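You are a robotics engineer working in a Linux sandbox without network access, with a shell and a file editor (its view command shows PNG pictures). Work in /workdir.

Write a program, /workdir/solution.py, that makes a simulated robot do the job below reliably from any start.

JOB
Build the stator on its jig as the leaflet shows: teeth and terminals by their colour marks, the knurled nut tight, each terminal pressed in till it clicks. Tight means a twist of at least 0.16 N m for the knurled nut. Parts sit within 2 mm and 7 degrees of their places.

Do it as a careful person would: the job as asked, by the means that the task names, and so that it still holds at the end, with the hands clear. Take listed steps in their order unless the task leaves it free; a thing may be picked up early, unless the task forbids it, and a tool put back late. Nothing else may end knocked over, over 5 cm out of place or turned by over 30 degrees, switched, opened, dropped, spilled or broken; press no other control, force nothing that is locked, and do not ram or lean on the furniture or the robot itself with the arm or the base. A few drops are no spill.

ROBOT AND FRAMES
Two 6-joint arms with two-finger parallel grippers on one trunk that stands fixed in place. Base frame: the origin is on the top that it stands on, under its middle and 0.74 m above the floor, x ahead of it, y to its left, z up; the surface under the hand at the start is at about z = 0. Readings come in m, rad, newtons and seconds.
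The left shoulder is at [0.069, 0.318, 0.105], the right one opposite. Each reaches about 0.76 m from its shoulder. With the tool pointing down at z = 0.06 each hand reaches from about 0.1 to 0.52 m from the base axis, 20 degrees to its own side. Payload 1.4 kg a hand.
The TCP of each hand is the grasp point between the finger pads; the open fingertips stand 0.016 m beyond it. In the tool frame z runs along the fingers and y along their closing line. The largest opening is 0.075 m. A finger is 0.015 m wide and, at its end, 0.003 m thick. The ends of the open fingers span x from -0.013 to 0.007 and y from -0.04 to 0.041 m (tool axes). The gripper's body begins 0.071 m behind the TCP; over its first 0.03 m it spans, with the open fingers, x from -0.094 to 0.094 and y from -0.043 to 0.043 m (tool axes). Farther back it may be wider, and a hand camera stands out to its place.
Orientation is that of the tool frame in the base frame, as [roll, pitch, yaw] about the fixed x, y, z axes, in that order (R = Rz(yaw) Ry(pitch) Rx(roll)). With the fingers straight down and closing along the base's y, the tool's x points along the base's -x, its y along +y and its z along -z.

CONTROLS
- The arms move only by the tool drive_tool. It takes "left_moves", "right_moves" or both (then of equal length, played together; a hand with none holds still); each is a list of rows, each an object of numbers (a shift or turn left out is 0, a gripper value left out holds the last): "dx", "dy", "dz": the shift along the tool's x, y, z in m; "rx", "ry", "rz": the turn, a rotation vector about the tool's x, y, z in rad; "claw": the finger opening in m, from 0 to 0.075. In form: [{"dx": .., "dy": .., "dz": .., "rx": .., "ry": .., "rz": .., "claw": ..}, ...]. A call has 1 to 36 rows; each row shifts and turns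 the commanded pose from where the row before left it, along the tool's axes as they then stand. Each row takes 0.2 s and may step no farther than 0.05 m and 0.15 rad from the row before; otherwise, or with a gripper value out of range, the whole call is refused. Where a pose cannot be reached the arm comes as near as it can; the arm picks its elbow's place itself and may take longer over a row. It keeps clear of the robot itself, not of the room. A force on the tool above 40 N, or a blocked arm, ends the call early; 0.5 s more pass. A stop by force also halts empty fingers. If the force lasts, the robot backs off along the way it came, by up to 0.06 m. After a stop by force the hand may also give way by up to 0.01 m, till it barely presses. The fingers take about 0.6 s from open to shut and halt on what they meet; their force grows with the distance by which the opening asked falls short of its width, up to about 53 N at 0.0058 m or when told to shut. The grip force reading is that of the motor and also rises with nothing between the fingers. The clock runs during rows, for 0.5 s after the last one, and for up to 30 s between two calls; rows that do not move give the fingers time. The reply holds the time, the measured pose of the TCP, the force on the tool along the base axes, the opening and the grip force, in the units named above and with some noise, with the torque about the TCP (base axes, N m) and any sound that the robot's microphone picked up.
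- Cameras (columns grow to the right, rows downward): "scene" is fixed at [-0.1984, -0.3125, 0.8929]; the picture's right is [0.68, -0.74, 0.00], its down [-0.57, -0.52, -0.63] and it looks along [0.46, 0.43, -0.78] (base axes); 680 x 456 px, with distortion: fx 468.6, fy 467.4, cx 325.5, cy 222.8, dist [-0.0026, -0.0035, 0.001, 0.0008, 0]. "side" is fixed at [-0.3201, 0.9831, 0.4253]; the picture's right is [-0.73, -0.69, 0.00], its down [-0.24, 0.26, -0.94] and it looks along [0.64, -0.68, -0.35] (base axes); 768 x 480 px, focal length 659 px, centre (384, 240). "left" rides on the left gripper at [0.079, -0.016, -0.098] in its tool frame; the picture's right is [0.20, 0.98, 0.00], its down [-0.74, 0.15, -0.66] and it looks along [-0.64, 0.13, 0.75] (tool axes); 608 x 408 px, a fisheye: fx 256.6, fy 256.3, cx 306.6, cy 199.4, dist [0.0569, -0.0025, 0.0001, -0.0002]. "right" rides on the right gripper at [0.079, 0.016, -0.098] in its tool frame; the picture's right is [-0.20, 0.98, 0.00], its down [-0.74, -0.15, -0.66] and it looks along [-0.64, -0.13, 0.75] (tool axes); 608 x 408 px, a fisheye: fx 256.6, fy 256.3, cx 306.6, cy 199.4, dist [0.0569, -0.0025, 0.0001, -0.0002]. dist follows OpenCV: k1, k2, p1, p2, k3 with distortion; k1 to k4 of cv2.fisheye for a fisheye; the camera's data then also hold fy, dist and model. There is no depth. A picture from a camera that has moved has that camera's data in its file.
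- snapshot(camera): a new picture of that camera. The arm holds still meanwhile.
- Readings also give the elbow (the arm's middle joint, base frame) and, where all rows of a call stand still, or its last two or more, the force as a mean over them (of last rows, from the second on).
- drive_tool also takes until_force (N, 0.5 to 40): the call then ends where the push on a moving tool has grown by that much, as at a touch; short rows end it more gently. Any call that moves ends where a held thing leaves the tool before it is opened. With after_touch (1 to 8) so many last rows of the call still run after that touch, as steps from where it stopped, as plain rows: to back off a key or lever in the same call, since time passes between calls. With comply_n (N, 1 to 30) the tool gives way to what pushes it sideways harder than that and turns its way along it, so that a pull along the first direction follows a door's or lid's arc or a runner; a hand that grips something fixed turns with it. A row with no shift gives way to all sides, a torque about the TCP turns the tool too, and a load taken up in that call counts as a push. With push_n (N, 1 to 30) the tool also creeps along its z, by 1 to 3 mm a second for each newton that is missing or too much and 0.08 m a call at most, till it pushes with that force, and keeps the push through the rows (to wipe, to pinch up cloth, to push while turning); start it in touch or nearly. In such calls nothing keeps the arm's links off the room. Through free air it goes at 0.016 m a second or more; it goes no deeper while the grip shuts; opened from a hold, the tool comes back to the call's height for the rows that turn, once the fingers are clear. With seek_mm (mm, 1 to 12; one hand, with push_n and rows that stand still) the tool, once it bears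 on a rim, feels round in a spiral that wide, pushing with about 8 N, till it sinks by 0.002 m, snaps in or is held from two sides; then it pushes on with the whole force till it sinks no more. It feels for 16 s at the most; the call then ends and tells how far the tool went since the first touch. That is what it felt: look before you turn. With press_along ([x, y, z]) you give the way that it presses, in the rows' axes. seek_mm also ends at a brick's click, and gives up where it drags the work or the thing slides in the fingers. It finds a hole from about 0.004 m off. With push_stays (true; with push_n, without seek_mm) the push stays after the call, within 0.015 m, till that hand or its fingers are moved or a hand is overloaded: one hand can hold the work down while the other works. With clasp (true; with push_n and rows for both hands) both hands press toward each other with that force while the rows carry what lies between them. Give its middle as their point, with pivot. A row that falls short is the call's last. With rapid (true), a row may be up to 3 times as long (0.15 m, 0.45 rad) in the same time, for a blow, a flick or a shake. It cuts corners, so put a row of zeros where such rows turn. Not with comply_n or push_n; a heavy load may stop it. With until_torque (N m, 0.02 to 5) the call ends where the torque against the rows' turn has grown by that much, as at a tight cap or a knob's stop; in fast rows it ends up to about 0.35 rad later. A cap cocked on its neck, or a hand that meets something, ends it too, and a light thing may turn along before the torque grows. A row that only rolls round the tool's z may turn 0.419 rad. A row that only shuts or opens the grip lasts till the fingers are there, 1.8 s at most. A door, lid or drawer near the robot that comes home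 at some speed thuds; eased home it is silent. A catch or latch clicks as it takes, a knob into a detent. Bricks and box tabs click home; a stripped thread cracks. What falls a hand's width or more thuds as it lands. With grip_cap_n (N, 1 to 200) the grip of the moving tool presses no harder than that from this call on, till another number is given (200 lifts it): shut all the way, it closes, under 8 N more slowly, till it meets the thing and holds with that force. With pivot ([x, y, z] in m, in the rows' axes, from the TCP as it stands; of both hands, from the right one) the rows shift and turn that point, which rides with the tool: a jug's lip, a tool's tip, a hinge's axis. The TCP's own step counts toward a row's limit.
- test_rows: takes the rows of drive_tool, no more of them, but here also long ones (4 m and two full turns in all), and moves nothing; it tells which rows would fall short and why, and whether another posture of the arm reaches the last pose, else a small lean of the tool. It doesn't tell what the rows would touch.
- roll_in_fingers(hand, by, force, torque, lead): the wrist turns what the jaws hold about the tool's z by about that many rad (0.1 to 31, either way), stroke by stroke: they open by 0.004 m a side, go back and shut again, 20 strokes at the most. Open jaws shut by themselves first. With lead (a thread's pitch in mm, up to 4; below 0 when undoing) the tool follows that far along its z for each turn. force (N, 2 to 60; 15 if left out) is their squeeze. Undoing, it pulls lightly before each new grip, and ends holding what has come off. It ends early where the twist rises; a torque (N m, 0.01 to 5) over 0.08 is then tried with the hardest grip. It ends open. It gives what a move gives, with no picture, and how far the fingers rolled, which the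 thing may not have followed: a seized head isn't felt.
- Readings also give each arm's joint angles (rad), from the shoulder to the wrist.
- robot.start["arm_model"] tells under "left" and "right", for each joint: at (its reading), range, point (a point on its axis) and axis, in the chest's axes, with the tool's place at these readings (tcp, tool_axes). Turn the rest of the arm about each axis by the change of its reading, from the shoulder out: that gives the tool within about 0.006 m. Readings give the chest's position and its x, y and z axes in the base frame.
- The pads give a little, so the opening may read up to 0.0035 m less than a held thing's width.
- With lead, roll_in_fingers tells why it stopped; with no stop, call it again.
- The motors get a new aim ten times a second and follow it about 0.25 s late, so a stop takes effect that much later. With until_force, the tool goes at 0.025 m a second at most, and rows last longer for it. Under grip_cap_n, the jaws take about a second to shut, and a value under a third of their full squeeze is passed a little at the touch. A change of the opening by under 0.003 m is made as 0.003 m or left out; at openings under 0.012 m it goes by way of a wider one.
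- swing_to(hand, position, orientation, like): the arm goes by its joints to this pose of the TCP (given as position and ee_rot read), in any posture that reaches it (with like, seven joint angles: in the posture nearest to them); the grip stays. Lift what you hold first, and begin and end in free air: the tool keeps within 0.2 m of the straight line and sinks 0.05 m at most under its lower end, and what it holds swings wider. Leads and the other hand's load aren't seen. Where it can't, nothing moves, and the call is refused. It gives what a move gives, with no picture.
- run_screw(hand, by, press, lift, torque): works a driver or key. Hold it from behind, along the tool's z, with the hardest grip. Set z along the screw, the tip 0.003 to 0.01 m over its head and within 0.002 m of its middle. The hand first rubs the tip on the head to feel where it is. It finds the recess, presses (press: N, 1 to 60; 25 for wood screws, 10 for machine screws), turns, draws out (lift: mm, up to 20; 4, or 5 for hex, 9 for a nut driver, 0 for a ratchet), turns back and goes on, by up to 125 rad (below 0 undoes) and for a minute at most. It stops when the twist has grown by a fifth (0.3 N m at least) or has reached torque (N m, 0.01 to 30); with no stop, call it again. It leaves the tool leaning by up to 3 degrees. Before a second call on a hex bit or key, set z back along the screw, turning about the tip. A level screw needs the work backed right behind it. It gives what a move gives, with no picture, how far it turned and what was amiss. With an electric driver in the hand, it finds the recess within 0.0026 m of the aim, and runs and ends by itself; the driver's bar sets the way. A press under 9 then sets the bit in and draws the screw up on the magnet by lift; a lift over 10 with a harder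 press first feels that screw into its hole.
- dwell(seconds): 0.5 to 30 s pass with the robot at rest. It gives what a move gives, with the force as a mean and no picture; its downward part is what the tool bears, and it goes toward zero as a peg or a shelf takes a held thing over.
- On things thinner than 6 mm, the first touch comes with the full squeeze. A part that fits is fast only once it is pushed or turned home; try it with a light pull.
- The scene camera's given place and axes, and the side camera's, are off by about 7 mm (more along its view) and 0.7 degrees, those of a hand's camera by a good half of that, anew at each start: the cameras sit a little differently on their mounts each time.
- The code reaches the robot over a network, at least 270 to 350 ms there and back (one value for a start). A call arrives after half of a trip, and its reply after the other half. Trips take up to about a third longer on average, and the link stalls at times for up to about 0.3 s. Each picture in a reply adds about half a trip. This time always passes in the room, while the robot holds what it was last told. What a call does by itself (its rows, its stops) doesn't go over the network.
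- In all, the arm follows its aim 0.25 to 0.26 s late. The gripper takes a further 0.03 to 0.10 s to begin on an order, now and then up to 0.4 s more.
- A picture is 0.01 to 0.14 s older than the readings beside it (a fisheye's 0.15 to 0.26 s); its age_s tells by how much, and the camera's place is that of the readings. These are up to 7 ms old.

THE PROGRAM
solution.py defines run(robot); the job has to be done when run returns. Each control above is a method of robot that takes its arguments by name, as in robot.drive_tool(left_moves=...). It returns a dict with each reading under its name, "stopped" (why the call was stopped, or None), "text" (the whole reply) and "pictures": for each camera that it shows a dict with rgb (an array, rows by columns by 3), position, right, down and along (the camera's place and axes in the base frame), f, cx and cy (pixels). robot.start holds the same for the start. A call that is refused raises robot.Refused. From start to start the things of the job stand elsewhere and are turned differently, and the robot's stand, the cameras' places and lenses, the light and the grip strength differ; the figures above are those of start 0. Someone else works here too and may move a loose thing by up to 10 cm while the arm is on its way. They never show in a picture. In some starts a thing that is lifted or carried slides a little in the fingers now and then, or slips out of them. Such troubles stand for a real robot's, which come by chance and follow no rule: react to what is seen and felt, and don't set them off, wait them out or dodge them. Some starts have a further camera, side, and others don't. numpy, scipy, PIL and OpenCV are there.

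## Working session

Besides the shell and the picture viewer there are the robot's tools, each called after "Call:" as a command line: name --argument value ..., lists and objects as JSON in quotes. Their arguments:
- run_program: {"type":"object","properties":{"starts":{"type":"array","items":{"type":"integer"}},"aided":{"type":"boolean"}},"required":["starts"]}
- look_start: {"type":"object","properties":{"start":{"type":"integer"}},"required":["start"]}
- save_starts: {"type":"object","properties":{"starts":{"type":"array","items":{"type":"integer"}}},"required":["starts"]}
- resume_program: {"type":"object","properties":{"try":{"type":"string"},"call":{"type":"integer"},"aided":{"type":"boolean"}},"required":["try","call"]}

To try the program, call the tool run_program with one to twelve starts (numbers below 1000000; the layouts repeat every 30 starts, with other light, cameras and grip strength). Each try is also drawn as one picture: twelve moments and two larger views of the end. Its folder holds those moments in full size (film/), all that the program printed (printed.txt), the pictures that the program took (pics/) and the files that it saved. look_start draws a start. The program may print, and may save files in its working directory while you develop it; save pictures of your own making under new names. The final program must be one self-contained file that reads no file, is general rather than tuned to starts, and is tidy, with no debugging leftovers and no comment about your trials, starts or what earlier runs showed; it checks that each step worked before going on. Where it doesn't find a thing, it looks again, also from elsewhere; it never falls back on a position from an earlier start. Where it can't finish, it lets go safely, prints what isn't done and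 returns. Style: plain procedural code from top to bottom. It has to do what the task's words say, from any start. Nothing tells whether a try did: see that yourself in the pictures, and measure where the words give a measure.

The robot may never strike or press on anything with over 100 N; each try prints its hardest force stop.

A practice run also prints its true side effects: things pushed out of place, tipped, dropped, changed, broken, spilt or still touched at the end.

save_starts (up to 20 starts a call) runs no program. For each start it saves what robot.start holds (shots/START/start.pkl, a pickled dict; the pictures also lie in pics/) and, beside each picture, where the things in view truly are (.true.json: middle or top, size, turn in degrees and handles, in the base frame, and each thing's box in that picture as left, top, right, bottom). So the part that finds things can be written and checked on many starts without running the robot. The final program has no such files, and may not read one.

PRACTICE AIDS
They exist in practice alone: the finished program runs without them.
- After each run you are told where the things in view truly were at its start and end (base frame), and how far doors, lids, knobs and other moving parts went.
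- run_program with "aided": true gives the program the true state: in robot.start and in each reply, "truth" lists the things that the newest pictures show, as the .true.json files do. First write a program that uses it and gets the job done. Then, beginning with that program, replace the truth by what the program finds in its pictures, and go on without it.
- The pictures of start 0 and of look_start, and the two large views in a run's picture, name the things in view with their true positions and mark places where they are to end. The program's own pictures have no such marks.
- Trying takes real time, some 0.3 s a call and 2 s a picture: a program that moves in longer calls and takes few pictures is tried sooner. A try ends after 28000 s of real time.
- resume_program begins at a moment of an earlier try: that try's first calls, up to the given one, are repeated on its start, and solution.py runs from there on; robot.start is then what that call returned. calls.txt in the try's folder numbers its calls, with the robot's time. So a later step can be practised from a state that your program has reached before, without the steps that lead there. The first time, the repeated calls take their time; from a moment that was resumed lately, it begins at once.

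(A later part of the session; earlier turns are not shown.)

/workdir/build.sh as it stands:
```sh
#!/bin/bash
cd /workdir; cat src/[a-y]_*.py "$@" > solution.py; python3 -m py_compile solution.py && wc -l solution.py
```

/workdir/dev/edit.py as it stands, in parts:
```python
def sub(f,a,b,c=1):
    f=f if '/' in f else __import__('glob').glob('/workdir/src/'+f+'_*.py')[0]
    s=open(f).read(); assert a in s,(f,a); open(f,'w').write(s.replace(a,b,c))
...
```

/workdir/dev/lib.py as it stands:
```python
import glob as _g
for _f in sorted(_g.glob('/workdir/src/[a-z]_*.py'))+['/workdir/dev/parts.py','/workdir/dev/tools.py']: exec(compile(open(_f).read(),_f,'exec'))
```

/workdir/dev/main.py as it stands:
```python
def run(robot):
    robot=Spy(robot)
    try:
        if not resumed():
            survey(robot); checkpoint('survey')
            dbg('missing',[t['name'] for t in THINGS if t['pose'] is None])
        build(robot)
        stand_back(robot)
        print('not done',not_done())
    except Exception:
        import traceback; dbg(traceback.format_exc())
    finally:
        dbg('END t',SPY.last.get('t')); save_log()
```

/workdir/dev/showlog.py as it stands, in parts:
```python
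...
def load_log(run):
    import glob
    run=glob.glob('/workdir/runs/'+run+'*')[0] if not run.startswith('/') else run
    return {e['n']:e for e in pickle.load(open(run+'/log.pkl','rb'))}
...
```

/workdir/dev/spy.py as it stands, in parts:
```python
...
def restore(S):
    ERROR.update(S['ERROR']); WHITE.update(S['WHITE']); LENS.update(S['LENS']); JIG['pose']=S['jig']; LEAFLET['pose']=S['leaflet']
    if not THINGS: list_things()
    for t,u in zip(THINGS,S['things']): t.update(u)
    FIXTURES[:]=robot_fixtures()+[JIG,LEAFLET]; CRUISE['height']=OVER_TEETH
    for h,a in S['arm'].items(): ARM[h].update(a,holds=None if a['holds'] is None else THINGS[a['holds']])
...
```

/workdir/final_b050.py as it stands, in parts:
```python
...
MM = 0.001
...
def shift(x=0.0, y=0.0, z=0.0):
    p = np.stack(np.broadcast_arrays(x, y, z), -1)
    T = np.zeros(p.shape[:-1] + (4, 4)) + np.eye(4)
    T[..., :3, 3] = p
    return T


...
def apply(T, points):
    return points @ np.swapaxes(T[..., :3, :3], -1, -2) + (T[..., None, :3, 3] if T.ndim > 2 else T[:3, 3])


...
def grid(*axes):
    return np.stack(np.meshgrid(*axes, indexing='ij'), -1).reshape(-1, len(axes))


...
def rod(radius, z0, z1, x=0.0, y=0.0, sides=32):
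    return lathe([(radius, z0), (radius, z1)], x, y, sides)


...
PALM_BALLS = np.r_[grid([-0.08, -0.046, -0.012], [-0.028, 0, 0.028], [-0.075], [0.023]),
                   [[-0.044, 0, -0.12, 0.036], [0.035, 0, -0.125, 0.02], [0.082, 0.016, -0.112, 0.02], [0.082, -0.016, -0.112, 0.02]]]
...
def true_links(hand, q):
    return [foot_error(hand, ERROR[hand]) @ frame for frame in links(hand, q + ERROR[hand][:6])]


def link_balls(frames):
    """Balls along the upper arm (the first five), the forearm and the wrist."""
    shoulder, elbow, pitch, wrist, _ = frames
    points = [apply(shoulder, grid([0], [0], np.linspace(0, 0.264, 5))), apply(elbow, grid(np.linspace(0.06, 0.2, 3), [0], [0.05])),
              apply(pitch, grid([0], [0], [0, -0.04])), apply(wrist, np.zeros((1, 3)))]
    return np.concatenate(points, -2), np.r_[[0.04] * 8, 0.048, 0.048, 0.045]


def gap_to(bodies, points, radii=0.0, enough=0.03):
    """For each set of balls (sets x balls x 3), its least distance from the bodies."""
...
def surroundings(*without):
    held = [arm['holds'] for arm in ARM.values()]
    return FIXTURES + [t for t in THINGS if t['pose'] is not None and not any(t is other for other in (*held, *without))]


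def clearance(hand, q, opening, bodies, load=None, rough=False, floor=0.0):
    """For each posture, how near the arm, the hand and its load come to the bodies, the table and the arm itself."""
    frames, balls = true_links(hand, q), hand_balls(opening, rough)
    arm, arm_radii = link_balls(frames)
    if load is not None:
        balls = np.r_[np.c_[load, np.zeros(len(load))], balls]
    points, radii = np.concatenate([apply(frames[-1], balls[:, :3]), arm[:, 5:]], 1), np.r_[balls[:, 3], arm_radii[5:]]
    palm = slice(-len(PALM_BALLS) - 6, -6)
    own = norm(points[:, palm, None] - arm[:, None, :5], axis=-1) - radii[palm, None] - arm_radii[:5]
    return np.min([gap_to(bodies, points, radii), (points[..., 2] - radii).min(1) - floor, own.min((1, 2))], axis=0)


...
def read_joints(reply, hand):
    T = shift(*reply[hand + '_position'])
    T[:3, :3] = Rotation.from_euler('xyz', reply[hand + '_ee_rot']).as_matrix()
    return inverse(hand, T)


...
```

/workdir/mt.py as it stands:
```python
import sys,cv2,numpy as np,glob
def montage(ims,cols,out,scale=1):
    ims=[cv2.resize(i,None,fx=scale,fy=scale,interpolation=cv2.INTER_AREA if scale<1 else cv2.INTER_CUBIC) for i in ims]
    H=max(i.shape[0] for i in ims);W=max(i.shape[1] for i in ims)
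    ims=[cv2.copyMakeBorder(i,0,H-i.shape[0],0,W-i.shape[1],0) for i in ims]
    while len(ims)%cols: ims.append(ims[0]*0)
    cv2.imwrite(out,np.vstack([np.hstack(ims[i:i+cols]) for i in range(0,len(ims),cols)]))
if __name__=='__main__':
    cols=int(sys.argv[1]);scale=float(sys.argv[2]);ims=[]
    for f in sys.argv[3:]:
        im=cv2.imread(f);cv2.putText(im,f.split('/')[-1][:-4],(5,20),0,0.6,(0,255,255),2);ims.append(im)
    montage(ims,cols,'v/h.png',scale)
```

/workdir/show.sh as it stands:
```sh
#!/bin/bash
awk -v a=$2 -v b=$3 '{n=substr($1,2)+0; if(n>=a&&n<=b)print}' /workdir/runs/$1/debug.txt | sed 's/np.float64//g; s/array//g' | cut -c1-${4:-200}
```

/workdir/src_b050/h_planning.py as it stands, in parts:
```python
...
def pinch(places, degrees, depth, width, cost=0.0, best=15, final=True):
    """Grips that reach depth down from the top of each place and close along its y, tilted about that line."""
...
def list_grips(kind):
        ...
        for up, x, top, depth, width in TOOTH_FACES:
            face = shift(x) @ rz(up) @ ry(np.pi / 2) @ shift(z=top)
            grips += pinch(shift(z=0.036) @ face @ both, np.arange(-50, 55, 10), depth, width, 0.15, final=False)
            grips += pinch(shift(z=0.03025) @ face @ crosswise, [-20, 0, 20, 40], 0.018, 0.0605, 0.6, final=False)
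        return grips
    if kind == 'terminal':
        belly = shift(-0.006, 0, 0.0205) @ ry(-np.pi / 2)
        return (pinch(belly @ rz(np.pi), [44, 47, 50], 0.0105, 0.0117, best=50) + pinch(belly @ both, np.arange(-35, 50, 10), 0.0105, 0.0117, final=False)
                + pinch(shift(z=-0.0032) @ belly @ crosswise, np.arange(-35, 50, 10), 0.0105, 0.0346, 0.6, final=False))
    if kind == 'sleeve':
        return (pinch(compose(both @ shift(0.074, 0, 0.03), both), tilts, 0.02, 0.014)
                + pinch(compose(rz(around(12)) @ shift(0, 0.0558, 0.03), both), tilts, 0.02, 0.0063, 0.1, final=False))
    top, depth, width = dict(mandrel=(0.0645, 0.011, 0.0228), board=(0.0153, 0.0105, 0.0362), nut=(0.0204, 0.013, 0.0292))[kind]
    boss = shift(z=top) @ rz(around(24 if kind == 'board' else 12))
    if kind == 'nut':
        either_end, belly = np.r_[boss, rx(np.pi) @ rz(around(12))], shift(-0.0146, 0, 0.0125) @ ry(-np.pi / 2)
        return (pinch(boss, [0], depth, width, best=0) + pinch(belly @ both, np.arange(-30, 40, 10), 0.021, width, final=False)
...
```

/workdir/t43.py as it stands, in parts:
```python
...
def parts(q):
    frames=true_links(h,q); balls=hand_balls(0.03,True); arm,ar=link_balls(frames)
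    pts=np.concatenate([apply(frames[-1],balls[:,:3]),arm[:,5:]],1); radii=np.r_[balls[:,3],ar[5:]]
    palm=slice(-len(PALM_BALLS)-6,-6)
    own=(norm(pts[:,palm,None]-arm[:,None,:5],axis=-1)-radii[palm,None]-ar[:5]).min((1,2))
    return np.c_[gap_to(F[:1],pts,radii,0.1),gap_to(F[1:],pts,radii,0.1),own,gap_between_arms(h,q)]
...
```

View /workdir/v/a.png

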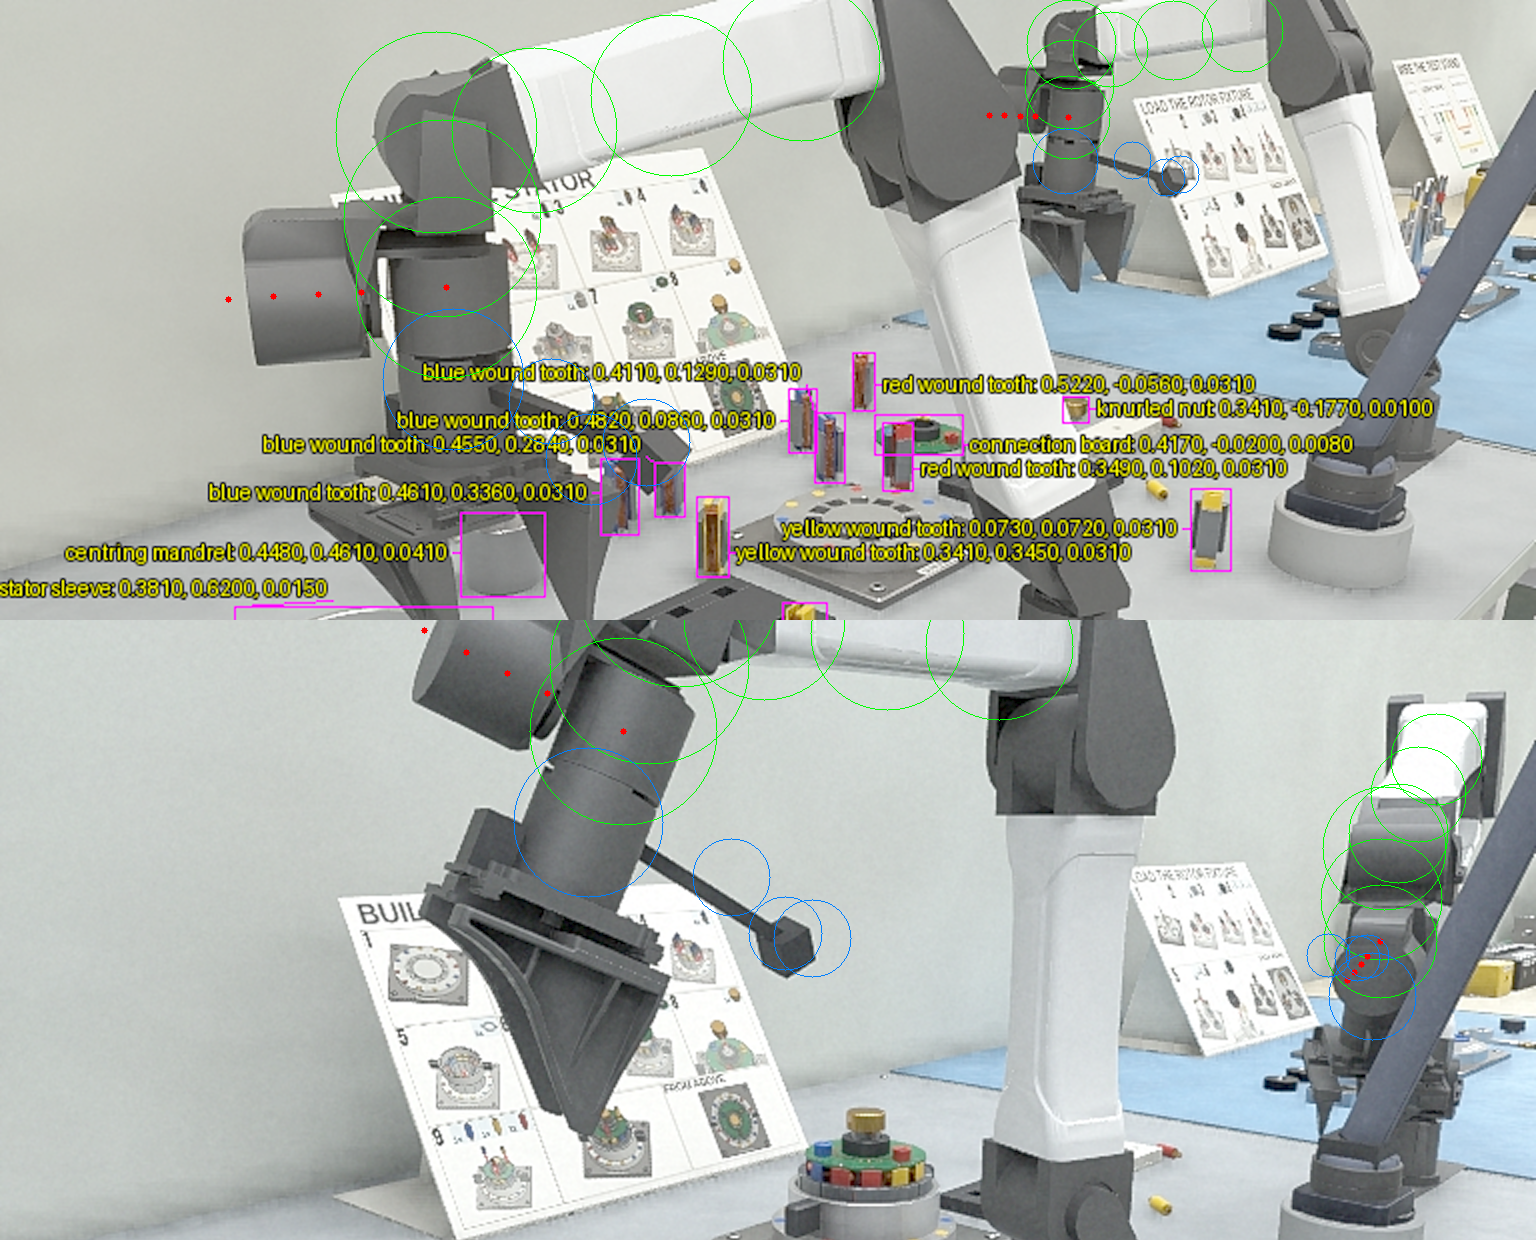

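```bash
cd /workdir && export OMP_NUM_THREADS=1 OPENBLAS_NUM_THREADS=1 && cat > t68.py <<'E'
exec(open('/workdir/dev/showlog.py').read())
import glob
np.set_printoptions(precision=3,suppress=True,linewidth=200)
RIM=np.r_[rod(31,40,92,sides=16)[:,[2,0,1]]*MM+[0,0,-0.074]]
def gaps(h,q,bodies):
    fr=true_links(h,q[None])[2]
    ball=apply(fr,np.array([[0.066,0,-0.074]]))
    return [(gap_to([b],ball,0.04,0.1)[0],gap_to([b],apply(fr,RIM),0.0,0.1)[0],b.get('name',['trunk','lstand','rstand','jig','leaflet'][min(i,4)])) for i,b in enumerate(bodies)]
for d in sorted(glob.glob('runs/04[279]*')+glob.glob('runs/050*'))[int(sys.argv[1])::2]:
    if not os.path.exists(d+'/servo.pkl') or not os.path.exists(d+'/log.pkl'): continue
    L=load_log('/workdir/'+d); out=[]
    for n,e in L.items():
        if e['state']['jig'] is None or not e['state']['things']: continue
        restore(e['state']); h=e['h']; q=read_joints(e['r'],h)
        g=min(gaps(h,q,surroundings()))
        if g[0]<0.008: out.append((n,round(g[0]*1e3),round(g[1]*1e3),g[2]))
    print(d[5:],out)
    if '042_start61' in d:
        restore(L[408]['state']); print('   case 2',min(gaps('left',np.array([0.074,-0.001,2.479,1.3,1.508,-1.494]),surroundings())))
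    del L
E
(time python3 t68.py 0) > /tmp/o0 2>&1 & (cd /workdir; export OMP_NUM_THREADS=1 OPENBLAS_NUM_THREADS=1; time python3 t68.py 1) > /tmp/o1 2>&1; wait; cat /tmp/o0 /tmp/o1 | sed 's/np.float64//g' | cut -c1-900; cat t56.py
```

```text
042_start36 [(453, -2, 7, 'leaflet'), (462, -4, 6, 'leaflet')]
042_start55 []
042_start76 []
047_start32 []
047_start49 [(213, 5, 11, 'trunk'), (216, -4, 3, 'trunk'), (219, 4, 10, 'trunk')]
047_start77 []
049_start104 []
049_start111 []
049_start132 []
050_start210 [(718, 0, 4, 'trunk')]
050_start228 []
050_start234 []

real	1m13.947s
user	1m11.768s
sys	0m1.047s
042_start39 []
042_start61 []
   case 2 ((-0.005372340366490182), (0.0005714827382668757), 'blue tooth')
042_start80 [(248, 8, 20, 'trunk')]
047_start45 []
047_start56 []
047_start98 []
049_start108 []
049_start125 []
049_start148 [(110, -1, 8, 'leaflet'), (116, -5, 4, 'leaflet'), (119, 0, 9, 'leaflet'), (706, -11, 3, 'leaflet')]
050_start221 []
050_start232 []
050_start237 []

real	1m55.858s
user	1m53.189s
sys	0m1.848s
# planner test
exec(open('dev/data.py').read())
def sim(name):
    out=''
    for k in range(7):
        things=loose(name); goals,lead,_=goals_for(things[0])
        t,p=plan(things,goals,lead)
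        if p is None or p['cost']>6:
            N=list_nudges(t); out+='<%s %s n%d'%(middle(t).round(3)[:2].tolist(),p and round(p['cost'],1),len(N))
            if N:
                FUMBLES.append(dict(kind=None,place=middle(t)))
                push=(N[0][1][-1]-N[0][1][1])[:3,3]; t['pose']=shift(*0.9*push)@t['pose']; out+=' %s %s>'%(N[0][0][0],(push*1e3).round()[:2].tolist()); continue
        if p is None:
            t=things[0]; pickle.dump(state(),open('data/fail_%s_%s.state'%(TAG,name.replace(' ','_')),'wb'))
            out+='FAIL'+str([(middle(t).round(3).tolist(),'up' if is_upright(t['pose']) else 'lying') for t in things]); p=dict(thing=t,target=goals[0],final=True)
        else:
            out+=('' if p['thing']['name']==name else '['+p['thing']['name']+']')+p['hand'][0]+('' if is_upright(p['thing']['pose']) or 'term' in name else '_')+(str(p['grip'][1]) if not p['final'] else '')+('!' if p['room']<0.0119 else '')+('(%.1f)'%p['cost'] if p['cost']>4.2 else '')
        p['thing']['pose']=p['target']
        if p['final']: p['thing']['fitted']=True; return out
    for t in things: t['fitted']=True
    return out+'LOOP'
def jiggle():
    j=float(os.environ.get('J',0)); rng=np.random.default_rng(int(os.environ.get('SEED',0)))
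    X=shift(*rng.normal(0,j*0.006,2))@rz(rng.normal(0,j*0.015))
    X=shift(*JIG['pose'][:2,3])@X@shift(*-JIG['pose'][:2,3])
    JIG['pose']=X@JIG['pose']; LEAFLET['pose']=X@LEAFLET['pose']
    for t in THINGS:
        if t['pose'] is not None: t['pose']=shift(*rng.normal(0,j*0.001,3)*[1,1,0.5])@X@t['pose']

for f in choose(sys.argv[1:]) if sys.argv[1] not in 'ab' else [f for i,f in enumerate({os.path.basename(f)[:2]:f for f in DATA}.values()) if i%2=='ab'.index(sys.argv[1])]:
    load_found(f); FUMBLES.clear(); jiggle(); TAG=os.path.basename(f)[:2]; t0=time.process_time(); o=[]
    for name in ORDER:
        while loose(name): o.append(('' if 'tooth' in name else name[0].upper()+':')+sim(name))
    print(TAG,round(time.process_time()-t0),' '.join(o),flush=True)
```

```bash
cd /workdir && export OMP_NUM_THREADS=1 OPENBLAS_NUM_THREADS=1 && grep -n "link_balls\|\[5:\]\|\[:, 5:\]" src/*.py | cut -c1-200 && python3 - <<'E'
exec(open('/workdir/dev/edit.py').read())
sub('f','''    """Balls along the upper arm (the first five), the forearm and the wrist."""''','''    """Balls along the upper arm (the first five), the forearm, and the wrist with the motor that stands out from it."""''')
sub('f','''              apply(pitch, grid([0], [0], [0, -0.04])), apply(wrist, np.zeros((1, 3)))]
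    return np.concatenate(points, -2), np.r_[[0.04] * 8, 0.048, 0.048, 0.045]''','''              apply(pitch, np.array([[0.064, 0, -0.074], [0, 0, 0], [0, 0, -0.04]])), apply(wrist, np.zeros((1, 3)))]
    return np.concatenate(points, -2), np.r_[[0.04] * 9, 0.048, 0.048, 0.045]''')
sub('f','''    palm = slice(-len(PALM_BALLS) - 6, -6)
''','''    palm = slice(len(balls) - len(PALM_BALLS), len(balls))
''')
sub('h','''pinch(shift(z=-0.0032) @ belly @ crosswise, np.arange(-35, 50, 10), 0.0105, 0.0346, 0.6''','''pinch(shift(z=-0.0045) @ belly @ crosswise, np.arange(-35, 50, 10), 0.0105, 0.032, 0.6''')
E
sed -n 92,215p src/h_planning.py; (time python3 t56.py a) > /tmp/o0 2>&1 & (cd /workdir; export OMP_NUM_THREADS=1 OPENBLAS_NUM_THREADS=1; sleep 3; time python3 t56.py b) > /tmp/o1 2>&1; wait; cat /tmp/o0 /tmp/o1 | cut -c1-330
```

```text
src/f_motion.py:31:def link_balls(frames):
src/f_motion.py:63:    arm, arm_radii = link_balls(frames)
src/f_motion.py:66:    points, radii = np.concatenate([apply(frames[-1], balls[:, :3]), arm[:, 5:]], 1), np.r_[balls[:, 3], arm_radii[5:]]
src/f_motion.py:80:        arm, radii = link_balls(frames)

def reach_costs(hand, tools, least=0.03):
    """The cost of reaching tool poses (places x steps on the way there x grips) with at least this ease, and the postures."""
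    q = joints_for(hand, tools)
    room, distance = ease(q).min(1), norm(tools[:, -1, :, :2, 3] - foot(hand)[:2, 3], axis=-1)
    costs = 0.4 * np.clip(1 - room / 0.2, 0, 1) ** 2 + 30 * np.maximum(0.03 - room, 0) + 0.5 * np.abs(distance - 0.27)
    return np.where(room > least, costs, np.inf), q


def crowding(hand, q, openings, bodies, least=1.5 * MM):
    """The cost of coming near to the bodies with the hand in these postures (steps x grips x joints)."""
    gaps = np.zeros(len(openings))
    for opening in set(openings):
        these = openings == opening
        gaps[these] = clearance(hand, q[:, these].reshape(-1, 6), opening, bodies, floor=-0.006).reshape(len(q), -1).min(0)
    return np.where(gaps > least, 0.6 * np.clip(1 - (gaps - least) / 0.008, 0, 1) ** 2, np.inf)


def nearness_to_robot(hand, q):
    """The cost of postures that the robot may not allow: near its own body or the parked arm, or like one that it has refused."""
    gaps = np.minimum(gap_to_guard(hand, q), gap_between_arms(hand, q, parked(other_hand(hand))))
    unlikeness = norm(q[:, None] - np.reshape(REFUSED[hand], (-1, 6)), axis=2).min(1, initial=9.0)
    return 130 * np.maximum(0.01 - gaps, 0) + 3 * np.exp(-(unlikeness / 0.3) ** 2)


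def hiding(hand, q, bodies):
    """The cost of postures in which something stands between the hand's camera and its fingertips."""
    sight = np.linspace([0, 0, 0.011], mount(hand)[:3, 3], 12)[3:]
    return 200 * np.clip(0.007 - gap_to(bodies, apply(tool_pose(hand, q), sight)), 0, 0.007)


def movable(things):
    return [t for t in things if t.get('kind') not in (None, *FLAT) and not t['fitted']]


def immovable(things):
    return [t for t in things if not movable([t])]


def fumbles_with(thing):
    return [fumble for fumble in FUMBLES if fumble['kind'] == thing['kind'] and norm(fumble['place'] - middle(thing)) < 0.02]


def ways_to_take(thing):
    """The poses that a thing may be thought to have, each with the room between the open fingers and a cost."""
    turns = rz(around(24 if thing['kind'] == 'terminal' and is_upright(thing['pose']) else 1))
    return [dict(thing=thing, pose=pose, room=room, cost=cost) for pose in thing['pose'] @ turns for room, cost in ((ELBOW_ROOM, 0.0), (0.0055, 1.0))]


def cheapest_chain(costs, ends, starts):
    """Carries (hand, from, to, grip) from one of the first places to an end, and their cost; costs are by hand, place and grip."""
    to_go = np.where(ends, 0.0, np.inf)
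    for _ in range(4):
        onward = (costs + to_go[:, None])[:, starts:]
        total = 1 + costs + onward.min(1, keepdims=True)
        to_go = np.where(ends, 0.0, total.min((0, 2)))
    node, steps = to_go[:starts].argmin(), []
    while np.isfinite(to_go[node]) and not ends[node] and len(steps) < 5:
        h, g = np.unravel_index(total[:, node].argmin(), total[:, node].shape)
        steps.append((h, node, starts + onward[h, :, g].argmin(), g))
        node = steps[-1][2]
    return steps, to_go[:starts].min()


def first_carry(things, stops, goals, lead_in, building):
    """The first carry on the cheapest way to bring one of these like things to one of the goals, by way of the stops if need be.
    For building, the way may be blocked by loose things, which the carry then names."""
    grips, hover, starts = usable_grips(things[0]), shift(z=np.array([HOVER, HOVER / 2, 0])), [way for t in things for way in ways_to_take(t)]
    ways = np.r_[hover @ np.r_[[start['pose'] for start in starts], stops][:, None], [[goal @ lead_in, hover[0] @ goal, goal] for goal in goals]]
    ends, rooms = np.arange(len(ways)) >= len(ways) - len(goals), np.full(len(ways), ELBOW_ROOM)
    rooms[:len(starts)], rooms[ends & building] = [start['room'] for start in starts], 0.0
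    openings = grips['width'] + rooms[:, None]
    least_ease = np.where(ends & building & (things[0]['kind'] == 'terminal'), -0.02, 0.03)[:, None]
    costs, postures = map(np.array, zip(*[reach_costs(hand, ways[:, :, None] @ grips['tool'], least_ease) for hand in SIDE]))
    costs += grips['cost'] / 2
    costs[:, (ends & building)[:, None] & ~grips['final'] | (openings > 0.075)] = np.inf
    for node, start in enumerate(starts):
        costs[:, node] += start['cost']
        for h, g in [fumble['grip'] for fumble in fumbles_with(start['thing'])]:
            costs[h, node] += 0.2 + 1.2 * np.exp(-(norm(grips['tool'] - grips['tool'][g], axis=(1, 2)) / 0.35) ** 2)
    checked = set()
    while (chain := cheapest_chain(costs, ends, len(starts)))[0]:
        (h, first, second, g), thing = chain[0][0], starts[chain[0][0][1]]['thing']
        others, fresh = surroundings(thing), {(h, node) for h, a, b, _ in chain[0] for node in (a, b)} - checked
        if not fresh:
            hand = list(SIDE)[h]
            gaps = [clearance(hand, postures[h, first, :, g], openings[first, g], [t], floor=-1.0).min() for t in movable(others)]
            return dict(starts[first], hand=hand, grip=(h, g), tool=grips['tool'][g], width=grips['width'][g], opening=openings[first, g],
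                        onward=ways[second] @ grips['tool'][g], target=ways[second, -1], final=ends[second] and building, cost=chain[1],
                        blocker=movable(others)[np.argmin(gaps)] if min(gaps, default=1) <= 1.5 * MM else None)
        for h, node in fresh:
            hand, usable, final = list(SIDE)[h], np.isfinite(costs[h, node]), ends[node] and building
            q, opening = postures[h, node][:, usable], openings[node, usable]
            cost = crowding(hand, q, opening, others, -0.5 * MM if final else 1.5 * MM)
            if node < len(starts) and building:
                cost = np.minimum(cost, crowding(hand, q, opening, immovable(others)) + 2.2)
            pressed = q[-1] + (18.0 if final and thing['kind'] == 'terminal' else 0.0) * pressing(hand, q[-1], inv(grips['tool'][usable]))
            cost += np.maximum(nearness_to_robot(hand, q[0]), nearness_to_robot(hand, pressed))
            costs[h, node, usable] += cost + (0 if final else hiding(hand, q[-1], others))
        checked |= fresh
    return None


def clearing(thing, beside):
    """The carry that takes a loose thing well away from another, if there is one."""
    spots = free_spots(thing)
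    return first_carry([thing], spots[:0], spots[norm(spots[:, :3, 3] - middle(beside), axis=1) > 0.13], shift(z=HOVER), False)


def is_cornered(thing, step):
    return step is None or step['cost'] > 6.0 or len(fumbles_with(thing)) > 2


def plan(things, goals, lead_in):
    """The thing to move next and its carry, if it has one: one of these like things, to a goal or to a free spot for a new grip,
    or a thing that is in their way."""
    step = first_carry(things, np.zeros((0, 4, 4)), goals, lead_in, True)
    if step is None or step['cost'] > 3.0:
        step = first_carry(things, free_spots(min(things, key=lambda t: middle(t)[2])), goals, lead_in, True)
    thing = step['thing'] if step else things[np.random.randint(len(things))]
    if step and step['blocker']:
        thing, step = step['blocker'], clearing(step['blocker'], thing)
    for other in movable(surroundings(thing)) if is_cornered(thing, step) else []:
        if norm(middle(other) - middle(thing)) < 0.085 and not is_cornered(other, carry := clearing(other, thing)):
00 9 l l l l14l l l l l l l l l S:l M:l B:l N:r30l B:l10l Y:l17l R:r7l
02 9 l l l r r l r l r l r r22(4.6)l S:l M:l B:r N:r30l B:r Y:r17r R:r17r
04 23 r r r r r r r r r r r r_139(4.4)r_141r S:l M:r B:r N:r B:r Y:r R:r8r
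06 33 r r r r r r r r_95r_87r r r r r_67r_58r S:l M:r B:r N:r B:r8r Y:r R:r7r
08 18 l r r l l l l r_141r l r l r_45r S:l M:l B:r N:r B:[yellow terminal]r7<[0.144, -0.298] None n99 r [33.0, -79.0]>r6r Y:r8r R:r8r
10 15 l l l l_73(4.6)l_58l l l l r20l l l l l2l S:l M:l B:l N:r30l B:r17l Y:r R:r8l
12 21 l l l l115l l l l r2r l l l l_136l_141l S:l M:l B:l N:l121l B:l Y:l8l R:r2l
14 23 r r r l r l r l r r l33l r_95r_87r S:l M:l B:r N:r B:r Y:r8r R:r
16 10 l l r7l [blue tooth]l6<[0.141, 0.299] None n12 l [-0.0, -85.0]>l l l r l_58l l l l l S:l M:l B:l N:r30l B:l Y:l8l R:r
18 7 l l l r7r l r l r0r l l l l8l S:l M:l B:l N:r129l B:r Y:l R:r6l
20 20 l l l r_16r l l l l l l l l S:l M:l B:r N:r129l B:<[0.129, -0.322] None n70 r [33.0, -79.0]>r14l Y:l8l R:r
22 8 r r l r r r l r47r r r r r S:l M:r B:r N:r B:r16r Y:r7r R:r17r
24 5 r r r l8l r r r r r r r r S:l M:r B:r N:r B:r8r Y:r R:r8r
26 30 l l r r47l l l r l_160(4.8)l_141l l l l l_84l_87l S:l M:l B:l N:l131l B:r7l Y:r8l R:l
28 25 l r l l4l l l l l l l r r_160(4.5)r_141r S:l M:l B:l N:r30l B:l Y:r R:r8r

real	4m24.033s
user	4m12.094s
sys	0m9.107s
01 14 l l l r7l l l l r l l r2l <[0.111, 0.359] None n20 l [33.0, -79.0]>r49(5.5)l S:l M:l B:l N:r39l B:l11(4.6)l Y:l15l R:r8l
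03 20 l r l l59l l l r r l l l r_122r_114r S:l M:l B:r N:r B:r8r Y:r R:r6r
05 8 r r r r r r r r0r r r r r46r S:l M:r B:r N:r B:r17r Y:r15r R:r8r
07 10 r r r r48r r r r r r r r r_62r S:l M:r B:r N:r B:r Y:r17r R:r8r
09 9 l l l l l r l l l l l l S:l M:l B:l N:l B:l15l Y:r13l R:r17l
11 6 l r r r4r r r l r r r l r7l S:l M:l B:r N:r B:r Y:r6r R:r8r
13 14 l r r l r l l l l r l l_67l_58l S:l M:r B:r N:r30l B:l11l Y:r8r R:r
15 21 r r r7r r_161(4.5)r_141r r r r r r r r r8r S:l M:r B:r N:r B:r Y:r R:r
17 10 l r r l l r r l_141l r l r l3l S:l M:r(5.0) B:r N:r B:r9r Y:r R:r
19 20 r r r r7r r r l7l r_102(4.5)r_88r r r r l_87l S:l M:r B:r N:r B:r Y:r9r R:r
21 8 l r r l r l l r l l r l3l S:l M:l B:r N:r B:r8r Y:r13r R:r
23 5 r r r r31r r r r r2r r r r r_49r S:l M:r B:r N:r B:r8r Y:r8r R:r
25 6 l l l l31l l l l l l l l l0l S:l M:l B:r N:l B:r8l Y:l R:l
27 6 l l l r8l l l l l l l l l7l S:l M:l B:r N:l B:r2l Y:l R:r8l
29 10 r r r r3r r r r l_141l r r r r31r S:l M:r B:r N:r B:r8r Y:r8r R:r

real	2m52.987s
user	2m43.094s
sys	0m7.483s
```

```bash
cd /workdir && export OMP_NUM_THREADS=1 OPENBLAS_NUM_THREADS=1 && cat > dev/lib.py <<'E'
import glob as _g, os as _os
for _f in sorted(_g.glob('/workdir/'+_os.environ.get('SRC','src')+'/[a-z]_*.py'))+['/workdir/dev/parts.py','/workdir/dev/tools.py']: exec(compile(open(_f).read(),_f,'exec'))
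E
cat dev/data.py | head -30; (SRC=src_b050 python3 t56.py 1 8 17 ) > /tmp/o0 2>&1 & (cd /workdir; export OMP_NUM_THREADS=1 OPENBLAS_NUM_THREADS=1; sleep 3; SRC=src_b050 python3 t56.py 2 20 16) > /tmp/o1 2>&1; wait; cat /tmp/o0 /tmp/o1 | cut -c1-330; grep -h "PLAN.*mandrel" runs/047_start77/debug.txt runs/038_start47/debug.txt
```

```text
exec(open('/workdir/dev/showlog.py').read())
def dbg(*a): pass
DATA=sorted(glob.glob('/workdir/data/??_*[0-9].pkl'))
def cam_of(p):
    C=shift(*p['position']); C[:3,:3]=Rotation.from_matrix(np.array([p['right'],p['down'],p['along']]).T).as_matrix(); return C
def load(f):
    D=pickle.load(open(f,'rb')); ERROR.update(D['E']); WHITE.update(D['W']); JIG['pose']=D['jig']
    V=[make_view(h,p,inverse(h,cam_of(p)@inv(mount(h,np.zeros(17)))),o) for h,p,o in D['pics']]
    if not THINGS: list_things()
    for t in THINGS: t.update(pose=None,merit=0.0,fitted=False,sure=False,shunned=[],near=None)
    return V,D
def load_found(f):
    S=pickle.load(open(f[:-4]+'.found','rb')); restore(S)
def choose(args):
    if len(args)==1 and args[0] in 'ab': return DATA['ab'.index(args[0])::2]
    return [f for f in DATA if any(os.path.basename(f).startswith(a) for a in args)]
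def survey_of(run):
    L=load_log(run); S=pickle.load(open(sorted(glob.glob('/workdir/runs/'+run+'/ck_*.pkl'),key=lambda f:int(f.split('_')[-1][:-4]))[0],'rb')); V=[]; T={}
    restore(S)
    for n,e in L.items():
        if n<=S['n']:
            h=e['h']; V.append(make_view(h,e['pic'],read_joints(e['r'],h),e['r'][h+'_grip_width']))
            tr=e['truth'] or []; tr=tr['things'] if isinstance(tr,dict) else tr
            for t in tr: T[(t['name'],tuple(np.round(t['centre'],2)))]=t
    return V,list(T.values())
RUNS=[os.path.basename(r) for r in sorted(glob.glob('/workdir/runs/04[27]_*')+glob.glob('/workdir/runs/038_*'))]
10 15 l l l l_73(4.5)l_58l l l l r44l l l l l2l S:l M:l B:l N:r30l B:r17l Y:r R:r8l
10 15 l l l l_73(4.6)l_58l l l l r20l l l l l2l S:l M:l B:l N:r30l B:r17l Y:r R:r8l
11 6 l r r r4r r r l r r r l r7l S:l M:l B:r N:r B:r Y:r6r R:r8r
12 21 l l l l115l l l l r2r l l l l_136l_141l S:l M:l B:l N:l121l B:l Y:l8l R:r2l
13 15 l r r l r l l l l r l l_67l_58l S:l M:r B:r N:r30l B:l11l Y:r8r R:r
14 21 r r r l r l r l r r l33l r_95r_87r S:l M:l B:r N:r B:r Y:r8r R:r
15 19 r r r7r r_161(4.5)r_141r r r r r r r r r8r S:l M:r B:r N:r B:r Y:r R:r
16 10 l l r7l [blue tooth]l6<[0.141, 0.299] None n19 l [-0.0, -85.0]>l l l r l_58l l l l l S:l M:l B:l N:r30l B:l Y:l8l R:r
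17 10 l r r l l r r l_141l r l r l3l S:l M:r(5.0) B:r N:r B:r9r Y:r R:r
18 7 l l l r7r l r l r0r l l l l8l S:l M:l B:l N:r129l B:r Y:l R:r6l
19 20 r r r r7r r r l7l r_102(4.5)r_88r r r r l_87l S:l M:r B:r N:r B:r Y:r9r R:r
16 11 l l r7l [blue tooth]l6<[0.141, 0.299] None n19 l [-0.0, -85.0]>l l l r l_58l l l l l S:l M:l B:l N:r30l B:l Y:l8l R:r
20 21 l l l r_16r l l l l l l l l S:l M:l B:r N:r129l B:<[0.129, -0.322] None n70 r [33.0, -79.0]>r14l Y:l8l R:r
21 9 l r r l r l l r l l r l3l S:l M:l B:r N:r B:r8r Y:r13r R:r
22 10 r r l r r r l r47r r r r r S:l M:r B:r N:r B:r16r Y:r7r R:r17r
23 6 r r r r31r r r r r2r r r r r_49r S:l M:r B:r N:r B:r8r Y:r8r R:r
24 5 r r r l8l r r r r r r r r S:l M:r B:r N:r B:r8r Y:r R:r8r
25 6 l l l l31l l l l l l l l l0l S:l M:l B:r N:l B:r8l Y:l R:l
26 29 l l r r47l l l r l_160(4.8)l_141l l l l l_84l_87l S:l M:l B:l N:l131l B:r7l Y:r8l R:r
27 7 l l l r8l l l l l l l l l7l S:l M:l B:r N:l B:r2l Y:l R:r8l
28 23 l l l l l l l l l l r r_160(4.5)r_141r S:l M:l B:l N:r30l B:l Y:r R:r8r
29 11 r r r r3r r r r l_141l r r r r31r S:l M:r B:r N:r B:r8r Y:r8r R:r
[542] PLAN right mandrel [ 0.232 -0.148  0.048] lying 196 2.4 [ 0.278 -0.455  0.029]
[566] PLAN left mandrel [ 0.056 -0.236  0.038] lying 199 8.5 [0.295 0.382 0.029]
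[568] PLAN left mandrel [ 0.056 -0.236  0.038] lying 199 11.5 [0.295 0.382 0.029]
[570] PLAN left mandrel [ 0.056 -0.236  0.038] lying 199 11.5 [0.295 0.382 0.029]
[571] PLAN left mandrel [ 0.056 -0.236  0.038] lying 199 11.5 [0.295 0.382 0.029]
[572] PLAN left mandrel [ 0.056 -0.236  0.038] lying 199 11.5 [0.295 0.382 0.029]
[573] PLAN left mandrel [ 0.056 -0.236  0.038] lying 199 11.5 [0.295 0.382 0.029]
[574] PLAN left mandrel [ 0.056 -0.236  0.038] lying 199 11.5 [0.295 0.382 0.029]
[575] PLAN left mandrel [ 0.056 -0.236  0.038] lying 199 11.5 [0.295 0.382 0.029]
[576] PLAN left mandrel [ 0.056 -0.236  0.038] lying 199 11.5 [0.295 0.382 0.029]
[577] PLAN left mandrel [ 0.056 -0.236  0.038] lying 199 11.5 [0.295 0.382 0.029]
[578] PLAN left mandrel [ 0.056 -0.236  0.038] lying 199 11.5 [0.295 0.382 0.029]
[579] PLAN left mandrel [ 0.056 -0.236  0.038] lying 199 11.5 [0.295 0.382 0.029]
[580] PLAN left mandrel [ 0.056 -0.236  0.038] lying 199 11.5 [0.295 0.382 0.029]
[581] PLAN left mandrel [ 0.056 -0.236  0.038] lying 199 11.5 [0.295 0.382 0.029]
[582] PLAN left mandrel [ 0.056 -0.236  0.038] lying 199 11.5 [0.295 0.382 0.029]
[583] PLAN left mandrel [ 0.056 -0.236  0.038] lying 199 11.5 [0.295 0.382 0.029]
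[584] PLAN left mandrel [ 0.056 -0.236  0.038] lying 199 11.5 [0.295 0.382 0.029]
[585] PLAN left mandrel [ 0.056 -0.236  0.038] lying 199 11.5 [0.295 0.382 0.029]
[586] PLAN left mandrel [ 0.056 -0.236  0.038] lying 199 11.5 [0.295 0.382 0.029]
[587] PLAN left mandrel [ 0.056 -0.236  0.038] lying 199 11.5 [0.295 0.382 0.029]
[588] PLAN left mandrel [ 0.056 -0.236  0.038] lying 199 11.5 [0.295 0.382 0.029]
[589] PLAN left mandrel [ 0.056 -0.236  0.038] lying 199 11.5 [0.295 0.382 0.029]
[590] PLAN left mandrel [ 0.056 -0.236  0.038] lying 199 11.5 [0.295 0.382 0.029]
[591] PLAN left mandrel [ 0.056 -0.236  0.038] lying 199 11.5 [0.295 0.382 0.029]
[592] PLAN left mandrel [ 0.056 -0.236  0.038] lying 199 11.5 [0.295 0.382 0.029]
[593] PLAN left mandrel [ 0.056 -0.236  0.038] lying 199 11.5 [0.295 0.382 0.029]
[594] PLAN left mandrel [ 0.056 -0.236  0.038] lying 199 11.5 [0.295 0.382 0.029]
[595] PLAN left mandrel [ 0.056 -0.236  0.038] lying 199 11.5 [0.295 0.382 0.029]
[596] PLAN left mandrel [ 0.056 -0.236  0.038] lying 199 11.5 [0.295 0.382 0.029]
[577] PLAN right mandrel [0.153 0.319 0.042] up 39 4.8  FINAL
```

```bash
cd /workdir && export OMP_NUM_THREADS=1 OPENBLAS_NUM_THREADS=1 && python3 - <<'E'
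exec(open('/workdir/dev/showlog.py').read())
L=load_log('050_start210'); S=L[718]['state']; pickle.dump(S,open('runs/050_start210/ck_718.pkl','wb')); print(S['t'])
E
./build.sh dev/spy.py dev/main.py; (SRC=src_b050 python3 t56.py 01 08 02 > /tmp/o0 2>&1 &)
```

```text
1350.8
2421 solution.py
```

Call:
resume_program --try "050_start210" --call 717

```text
start 210: the program ran to its end; ended at 1762 s after 213 calls; force stops 0; side effects: none; picture: runs/053_start210/film.png
truly, at the start (base frame, m): red wound tooth middle [0.349, 0.102, 0.031], turned -34.0 degrees; red wound tooth middle [0.156, 0.506, 0.031], turned -48.0 degrees; yellow wound tooth middle [0.073, 0.072, 0.031], turned -67.0 degrees; yellow wound tooth middle [0.341, 0.345, 0.031], turned 34.0 degrees; blue wound tooth middle [0.482, 0.086, 0.031], turned 68.0 degrees; blue wound tooth middle [0.455, 0.284, 0.031], turned 31.0 degrees; red wound tooth middle [0.454, 0.381, 0.031], turned 131.0 degrees; red wound tooth middle [0.522, -0.056, 0.031], turned -151.0 degrees; yellow wound tooth middle [0.169, 0.434, 0.031], turned -169.0 degrees; yellow wound tooth middle [0.328, 0.014, 0.031], turned 7.0 degrees; blue wound tooth middle [0.461, 0.336, 0.031], turned -91.0 degrees; blue wound tooth middle [0.411, 0.129, 0.031], turned -113.0 degrees; stator sleeve middle [0.381, 0.62, 0.015], turned 32.0 degrees; centring mandrel middle [0.448, 0.461, 0.041], turned -89.0 degrees; connection board middle [0.417, -0.02, 0.008], turned -85.0 degrees; knurled nut middle [0.341, -0.177, 0.01], turned -69.0 degrees
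truly, at the end (base frame, m): red wound tooth middle [0.279, 0.265, 0.046], turned 105.0 degrees; red wound tooth middle [0.301, 0.185, 0.046], turned -75.0 degrees; yellow wound tooth middle [0.25, 0.214, 0.046], turned -165.0 degrees; blue wound tooth middle [0.319, 0.254, 0.046], turned 44.0 degrees; blue wound tooth middle [0.301, 0.265, 0.046], turned 74.0 degrees; red wound tooth middle [0.261, 0.254, 0.046], turned 135.0 degrees; red wound tooth middle [0.319, 0.195, 0.046], turned -45.0 degrees; yellow wound tooth middle [0.25, 0.236, 0.046], turned 165.0 degrees; blue wound tooth middle [0.279, 0.185, 0.046], turned -105.0 degrees; blue wound tooth middle [0.261, 0.196, 0.046], turned -135.0 degrees; stator sleeve middle [0.29, 0.226, 0.039], turned -90.0 degrees; centring mandrel middle [0.291, 0.225, 0.065], turned -92.0 degrees; connection board middle [0.29, 0.225, 0.084], turned -90.0 degrees; knurled nut middle [0.291, 0.225, 0.102], turned -13.0 degrees; red terminal middle [0.255, 0.225, 0.096], turned 97.0 degrees; yellow terminal middle [0.308, 0.194, 0.096], turned -149.0 degrees
the blue terminal isn't where it was seen
not done []
```

```bash
cd /workdir && cat /tmp/o0 | cut -c1-250; grep -E "resumed|PLAN|MISHAP|leant|search|shut|inspect|ALIGN|meet" runs/053_start210/debug.txt | cut -c1-190
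```

```text
01 16 l l l r7l l l l r l l r2l <[0.112, 0.359] None n20 l [0.0, 85.0]>l S:l M:l B:l N:r30l B:l11(4.5)l Y:l15l R:r8l
01 13 l l l r7l l l l r l l r2l <[0.111, 0.359] None n22 l [0.0, 85.0]>l S:l M:l B:l N:r39l B:l11(4.6)l Y:l15l R:r8l
02 13 l l l l r l l r r l r r23(5.2)l S:l M:l B:r N:r30l B:r Y:r17r R:r17r
02 13 l l l l r l r l r l r r23(5.2)l S:l M:l B:r N:r30l B:r Y:r17r R:r17r
02 10 l l l r r l r l r l r r22(4.6)l S:l M:l B:r N:r30l B:r Y:r17r R:r17r
08 18 l r r l l l l r_141r l r l r_8r S:l M:l B:r N:r B:[yellow terminal]r7<[0.143, -0.299] None n100 r [60.0, -60.0]>r6r Y:r8r R:r8r
08 19 l r r l l l l r_141r l r l r_45r S:l M:l B:r N:r B:[yellow terminal]r7<[0.144, -0.298] None n99 r [60.0, -60.0]>r6r Y:r8r R:r8r
[719] resumed (np.float64(0.026034614688333783), '/workdir/runs/050_start210/ck_718.pkl')
[720]   call swing_to right {'hand': 'right', 'position': [0.07299999999999997, -0.1619, 0.08749999999999991], 'orientation': [3.131, -0.23199999999999954, -1.0560000000000005], 'like': [1.6
[721]   call drive_tool right {} t 1358.3 F [-0.5, 0.1, 0.8] w 0.047 {'the right forearm leant on something, up to 6 N': ''}
[722] inspect blue terminal 0.671 0.963 (-0.2 0.1 0.5 | 0.0 -0.0 0.0) 
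[724] inspect blue terminal 0.691 0.967 (-0.0 0.2 0.3 | -0.4 0.0 0.0) 
[724] PLAN left blue terminal [ 0.076 -0.172  0.006] lying 32 3.0 [0.164 0.54  0.006]
[729] inspect blue terminal 0.0 0.0 (0.0 -0.0 0.0 | 0.0 0.0 0.0) 
[729] MISHAP the blue terminal isn't where it was seen
[740] search [('blue terminal', array([ 0.144, -0.16 ,  0.008]), np.float64(1.04))]
[742] inspect blue terminal 0.809 0.953 (0.3 -0.1 -2.0 | 0.5 0.1 -0.0) 
[744] inspect blue terminal 0.77 0.923 (-0.9 0.3 1.0 | -0.2 0.1 -0.0) 
[744] PLAN left blue terminal [ 0.143 -0.16   0.008] lying 0 1.4 FINAL
[749] inspect blue terminal 0.531 0.929 (-0.5 1.3 1.0 | 0.2 0.1 -0.0) 
[756] inspect blue terminal 0.264 0.581 (-0.3 0.5 0.1 | 0.3 0.2 0.0) 
[757] shut 0.011 0.012 52.6
[784] inspect yellow terminal 0.788 0.96 (1.1 0.2 1.1 | 0.1 0.0 0.0) 
[786] inspect yellow terminal 0.696 0.974 (-2.2 0.7 -0.1 | -0.0 0.1 0.1) 
[786] PLAN left yellow terminal [ 0.177 -0.032  0.008] lying 17 2.2 [0.23  0.557 0.006]
[790] inspect yellow terminal 0.681 0.98 (0.8 -0.0 -0.8 | 0.4 -0.1 0.0) 
[797] inspect yellow terminal 0.56 0.978 (-0.6 -1.0 -0.1 | -1.1 0.0 0.0) 
[798] shut 0.011 0.012 53.0
[811] inspect yellow terminal 0.693 0.982 (-0.0 2.3 -0.5 | -0.3 -0.1 0.0) 
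[811] PLAN left yellow terminal [0.224 0.541 0.005] lying 0 1.2 FINAL
[815] inspect yellow terminal 0.656 0.979 (-0.9 -0.2 0.6 | 0.8 -0.2 -0.0) 
[822] inspect yellow terminal 0.614 0.952 (-0.0 -1.3 -0.4 | -0.7 -0.1 0.0) 
[823] shut 0.011 0.012 53.1
[851] inspect red terminal 0.798 0.962 (1.7 1.9 -0.6 | 0.2 0.1 0.0) 
[853] inspect red terminal 0.678 0.95 (-3.0 -2.2 -0.1 | 0.1 0.1 0.0) 
[853] PLAN right red terminal [ 0.267 -0.214  0.007] lying 7 2.4 [0.206 0.021 0.006]
[857] inspect red terminal 0.688 0.953 (1.6 -0.4 1.4 | 0.0 0.1 0.0) 
[863] inspect red terminal 0.522 0.96 (-0.6 0.1 -0.4 | -0.5 -0.1 -0.0) 
[864] shut 0.011 0.012 53.0
[876] inspect red terminal 0.638 0.952 (0.8 -0.6 -0.5 | 0.7 0.1 -0.0) 
[876] PLAN left red terminal [0.192 0.03  0.005] lying 2 1.3 FINAL
[881] inspect red terminal 0.577 0.936 (-3.0 1.1 0.1 | -0.8 0.2 0.0) 
[889] inspect red terminal 0.412 0.782 (-0.0 -0.1 0.5 | 0.3 0.0 0.0) 
[890] shut 0.01 0.012 53.0
[914] ALIGN (np.float64(0.0007257785824709786), np.float64(0.05845447672142385)) 0.004
[929] ALIGN (np.float64(0.0003778505403362627), np.float64(0.0017983442739290209)) 0.004
```

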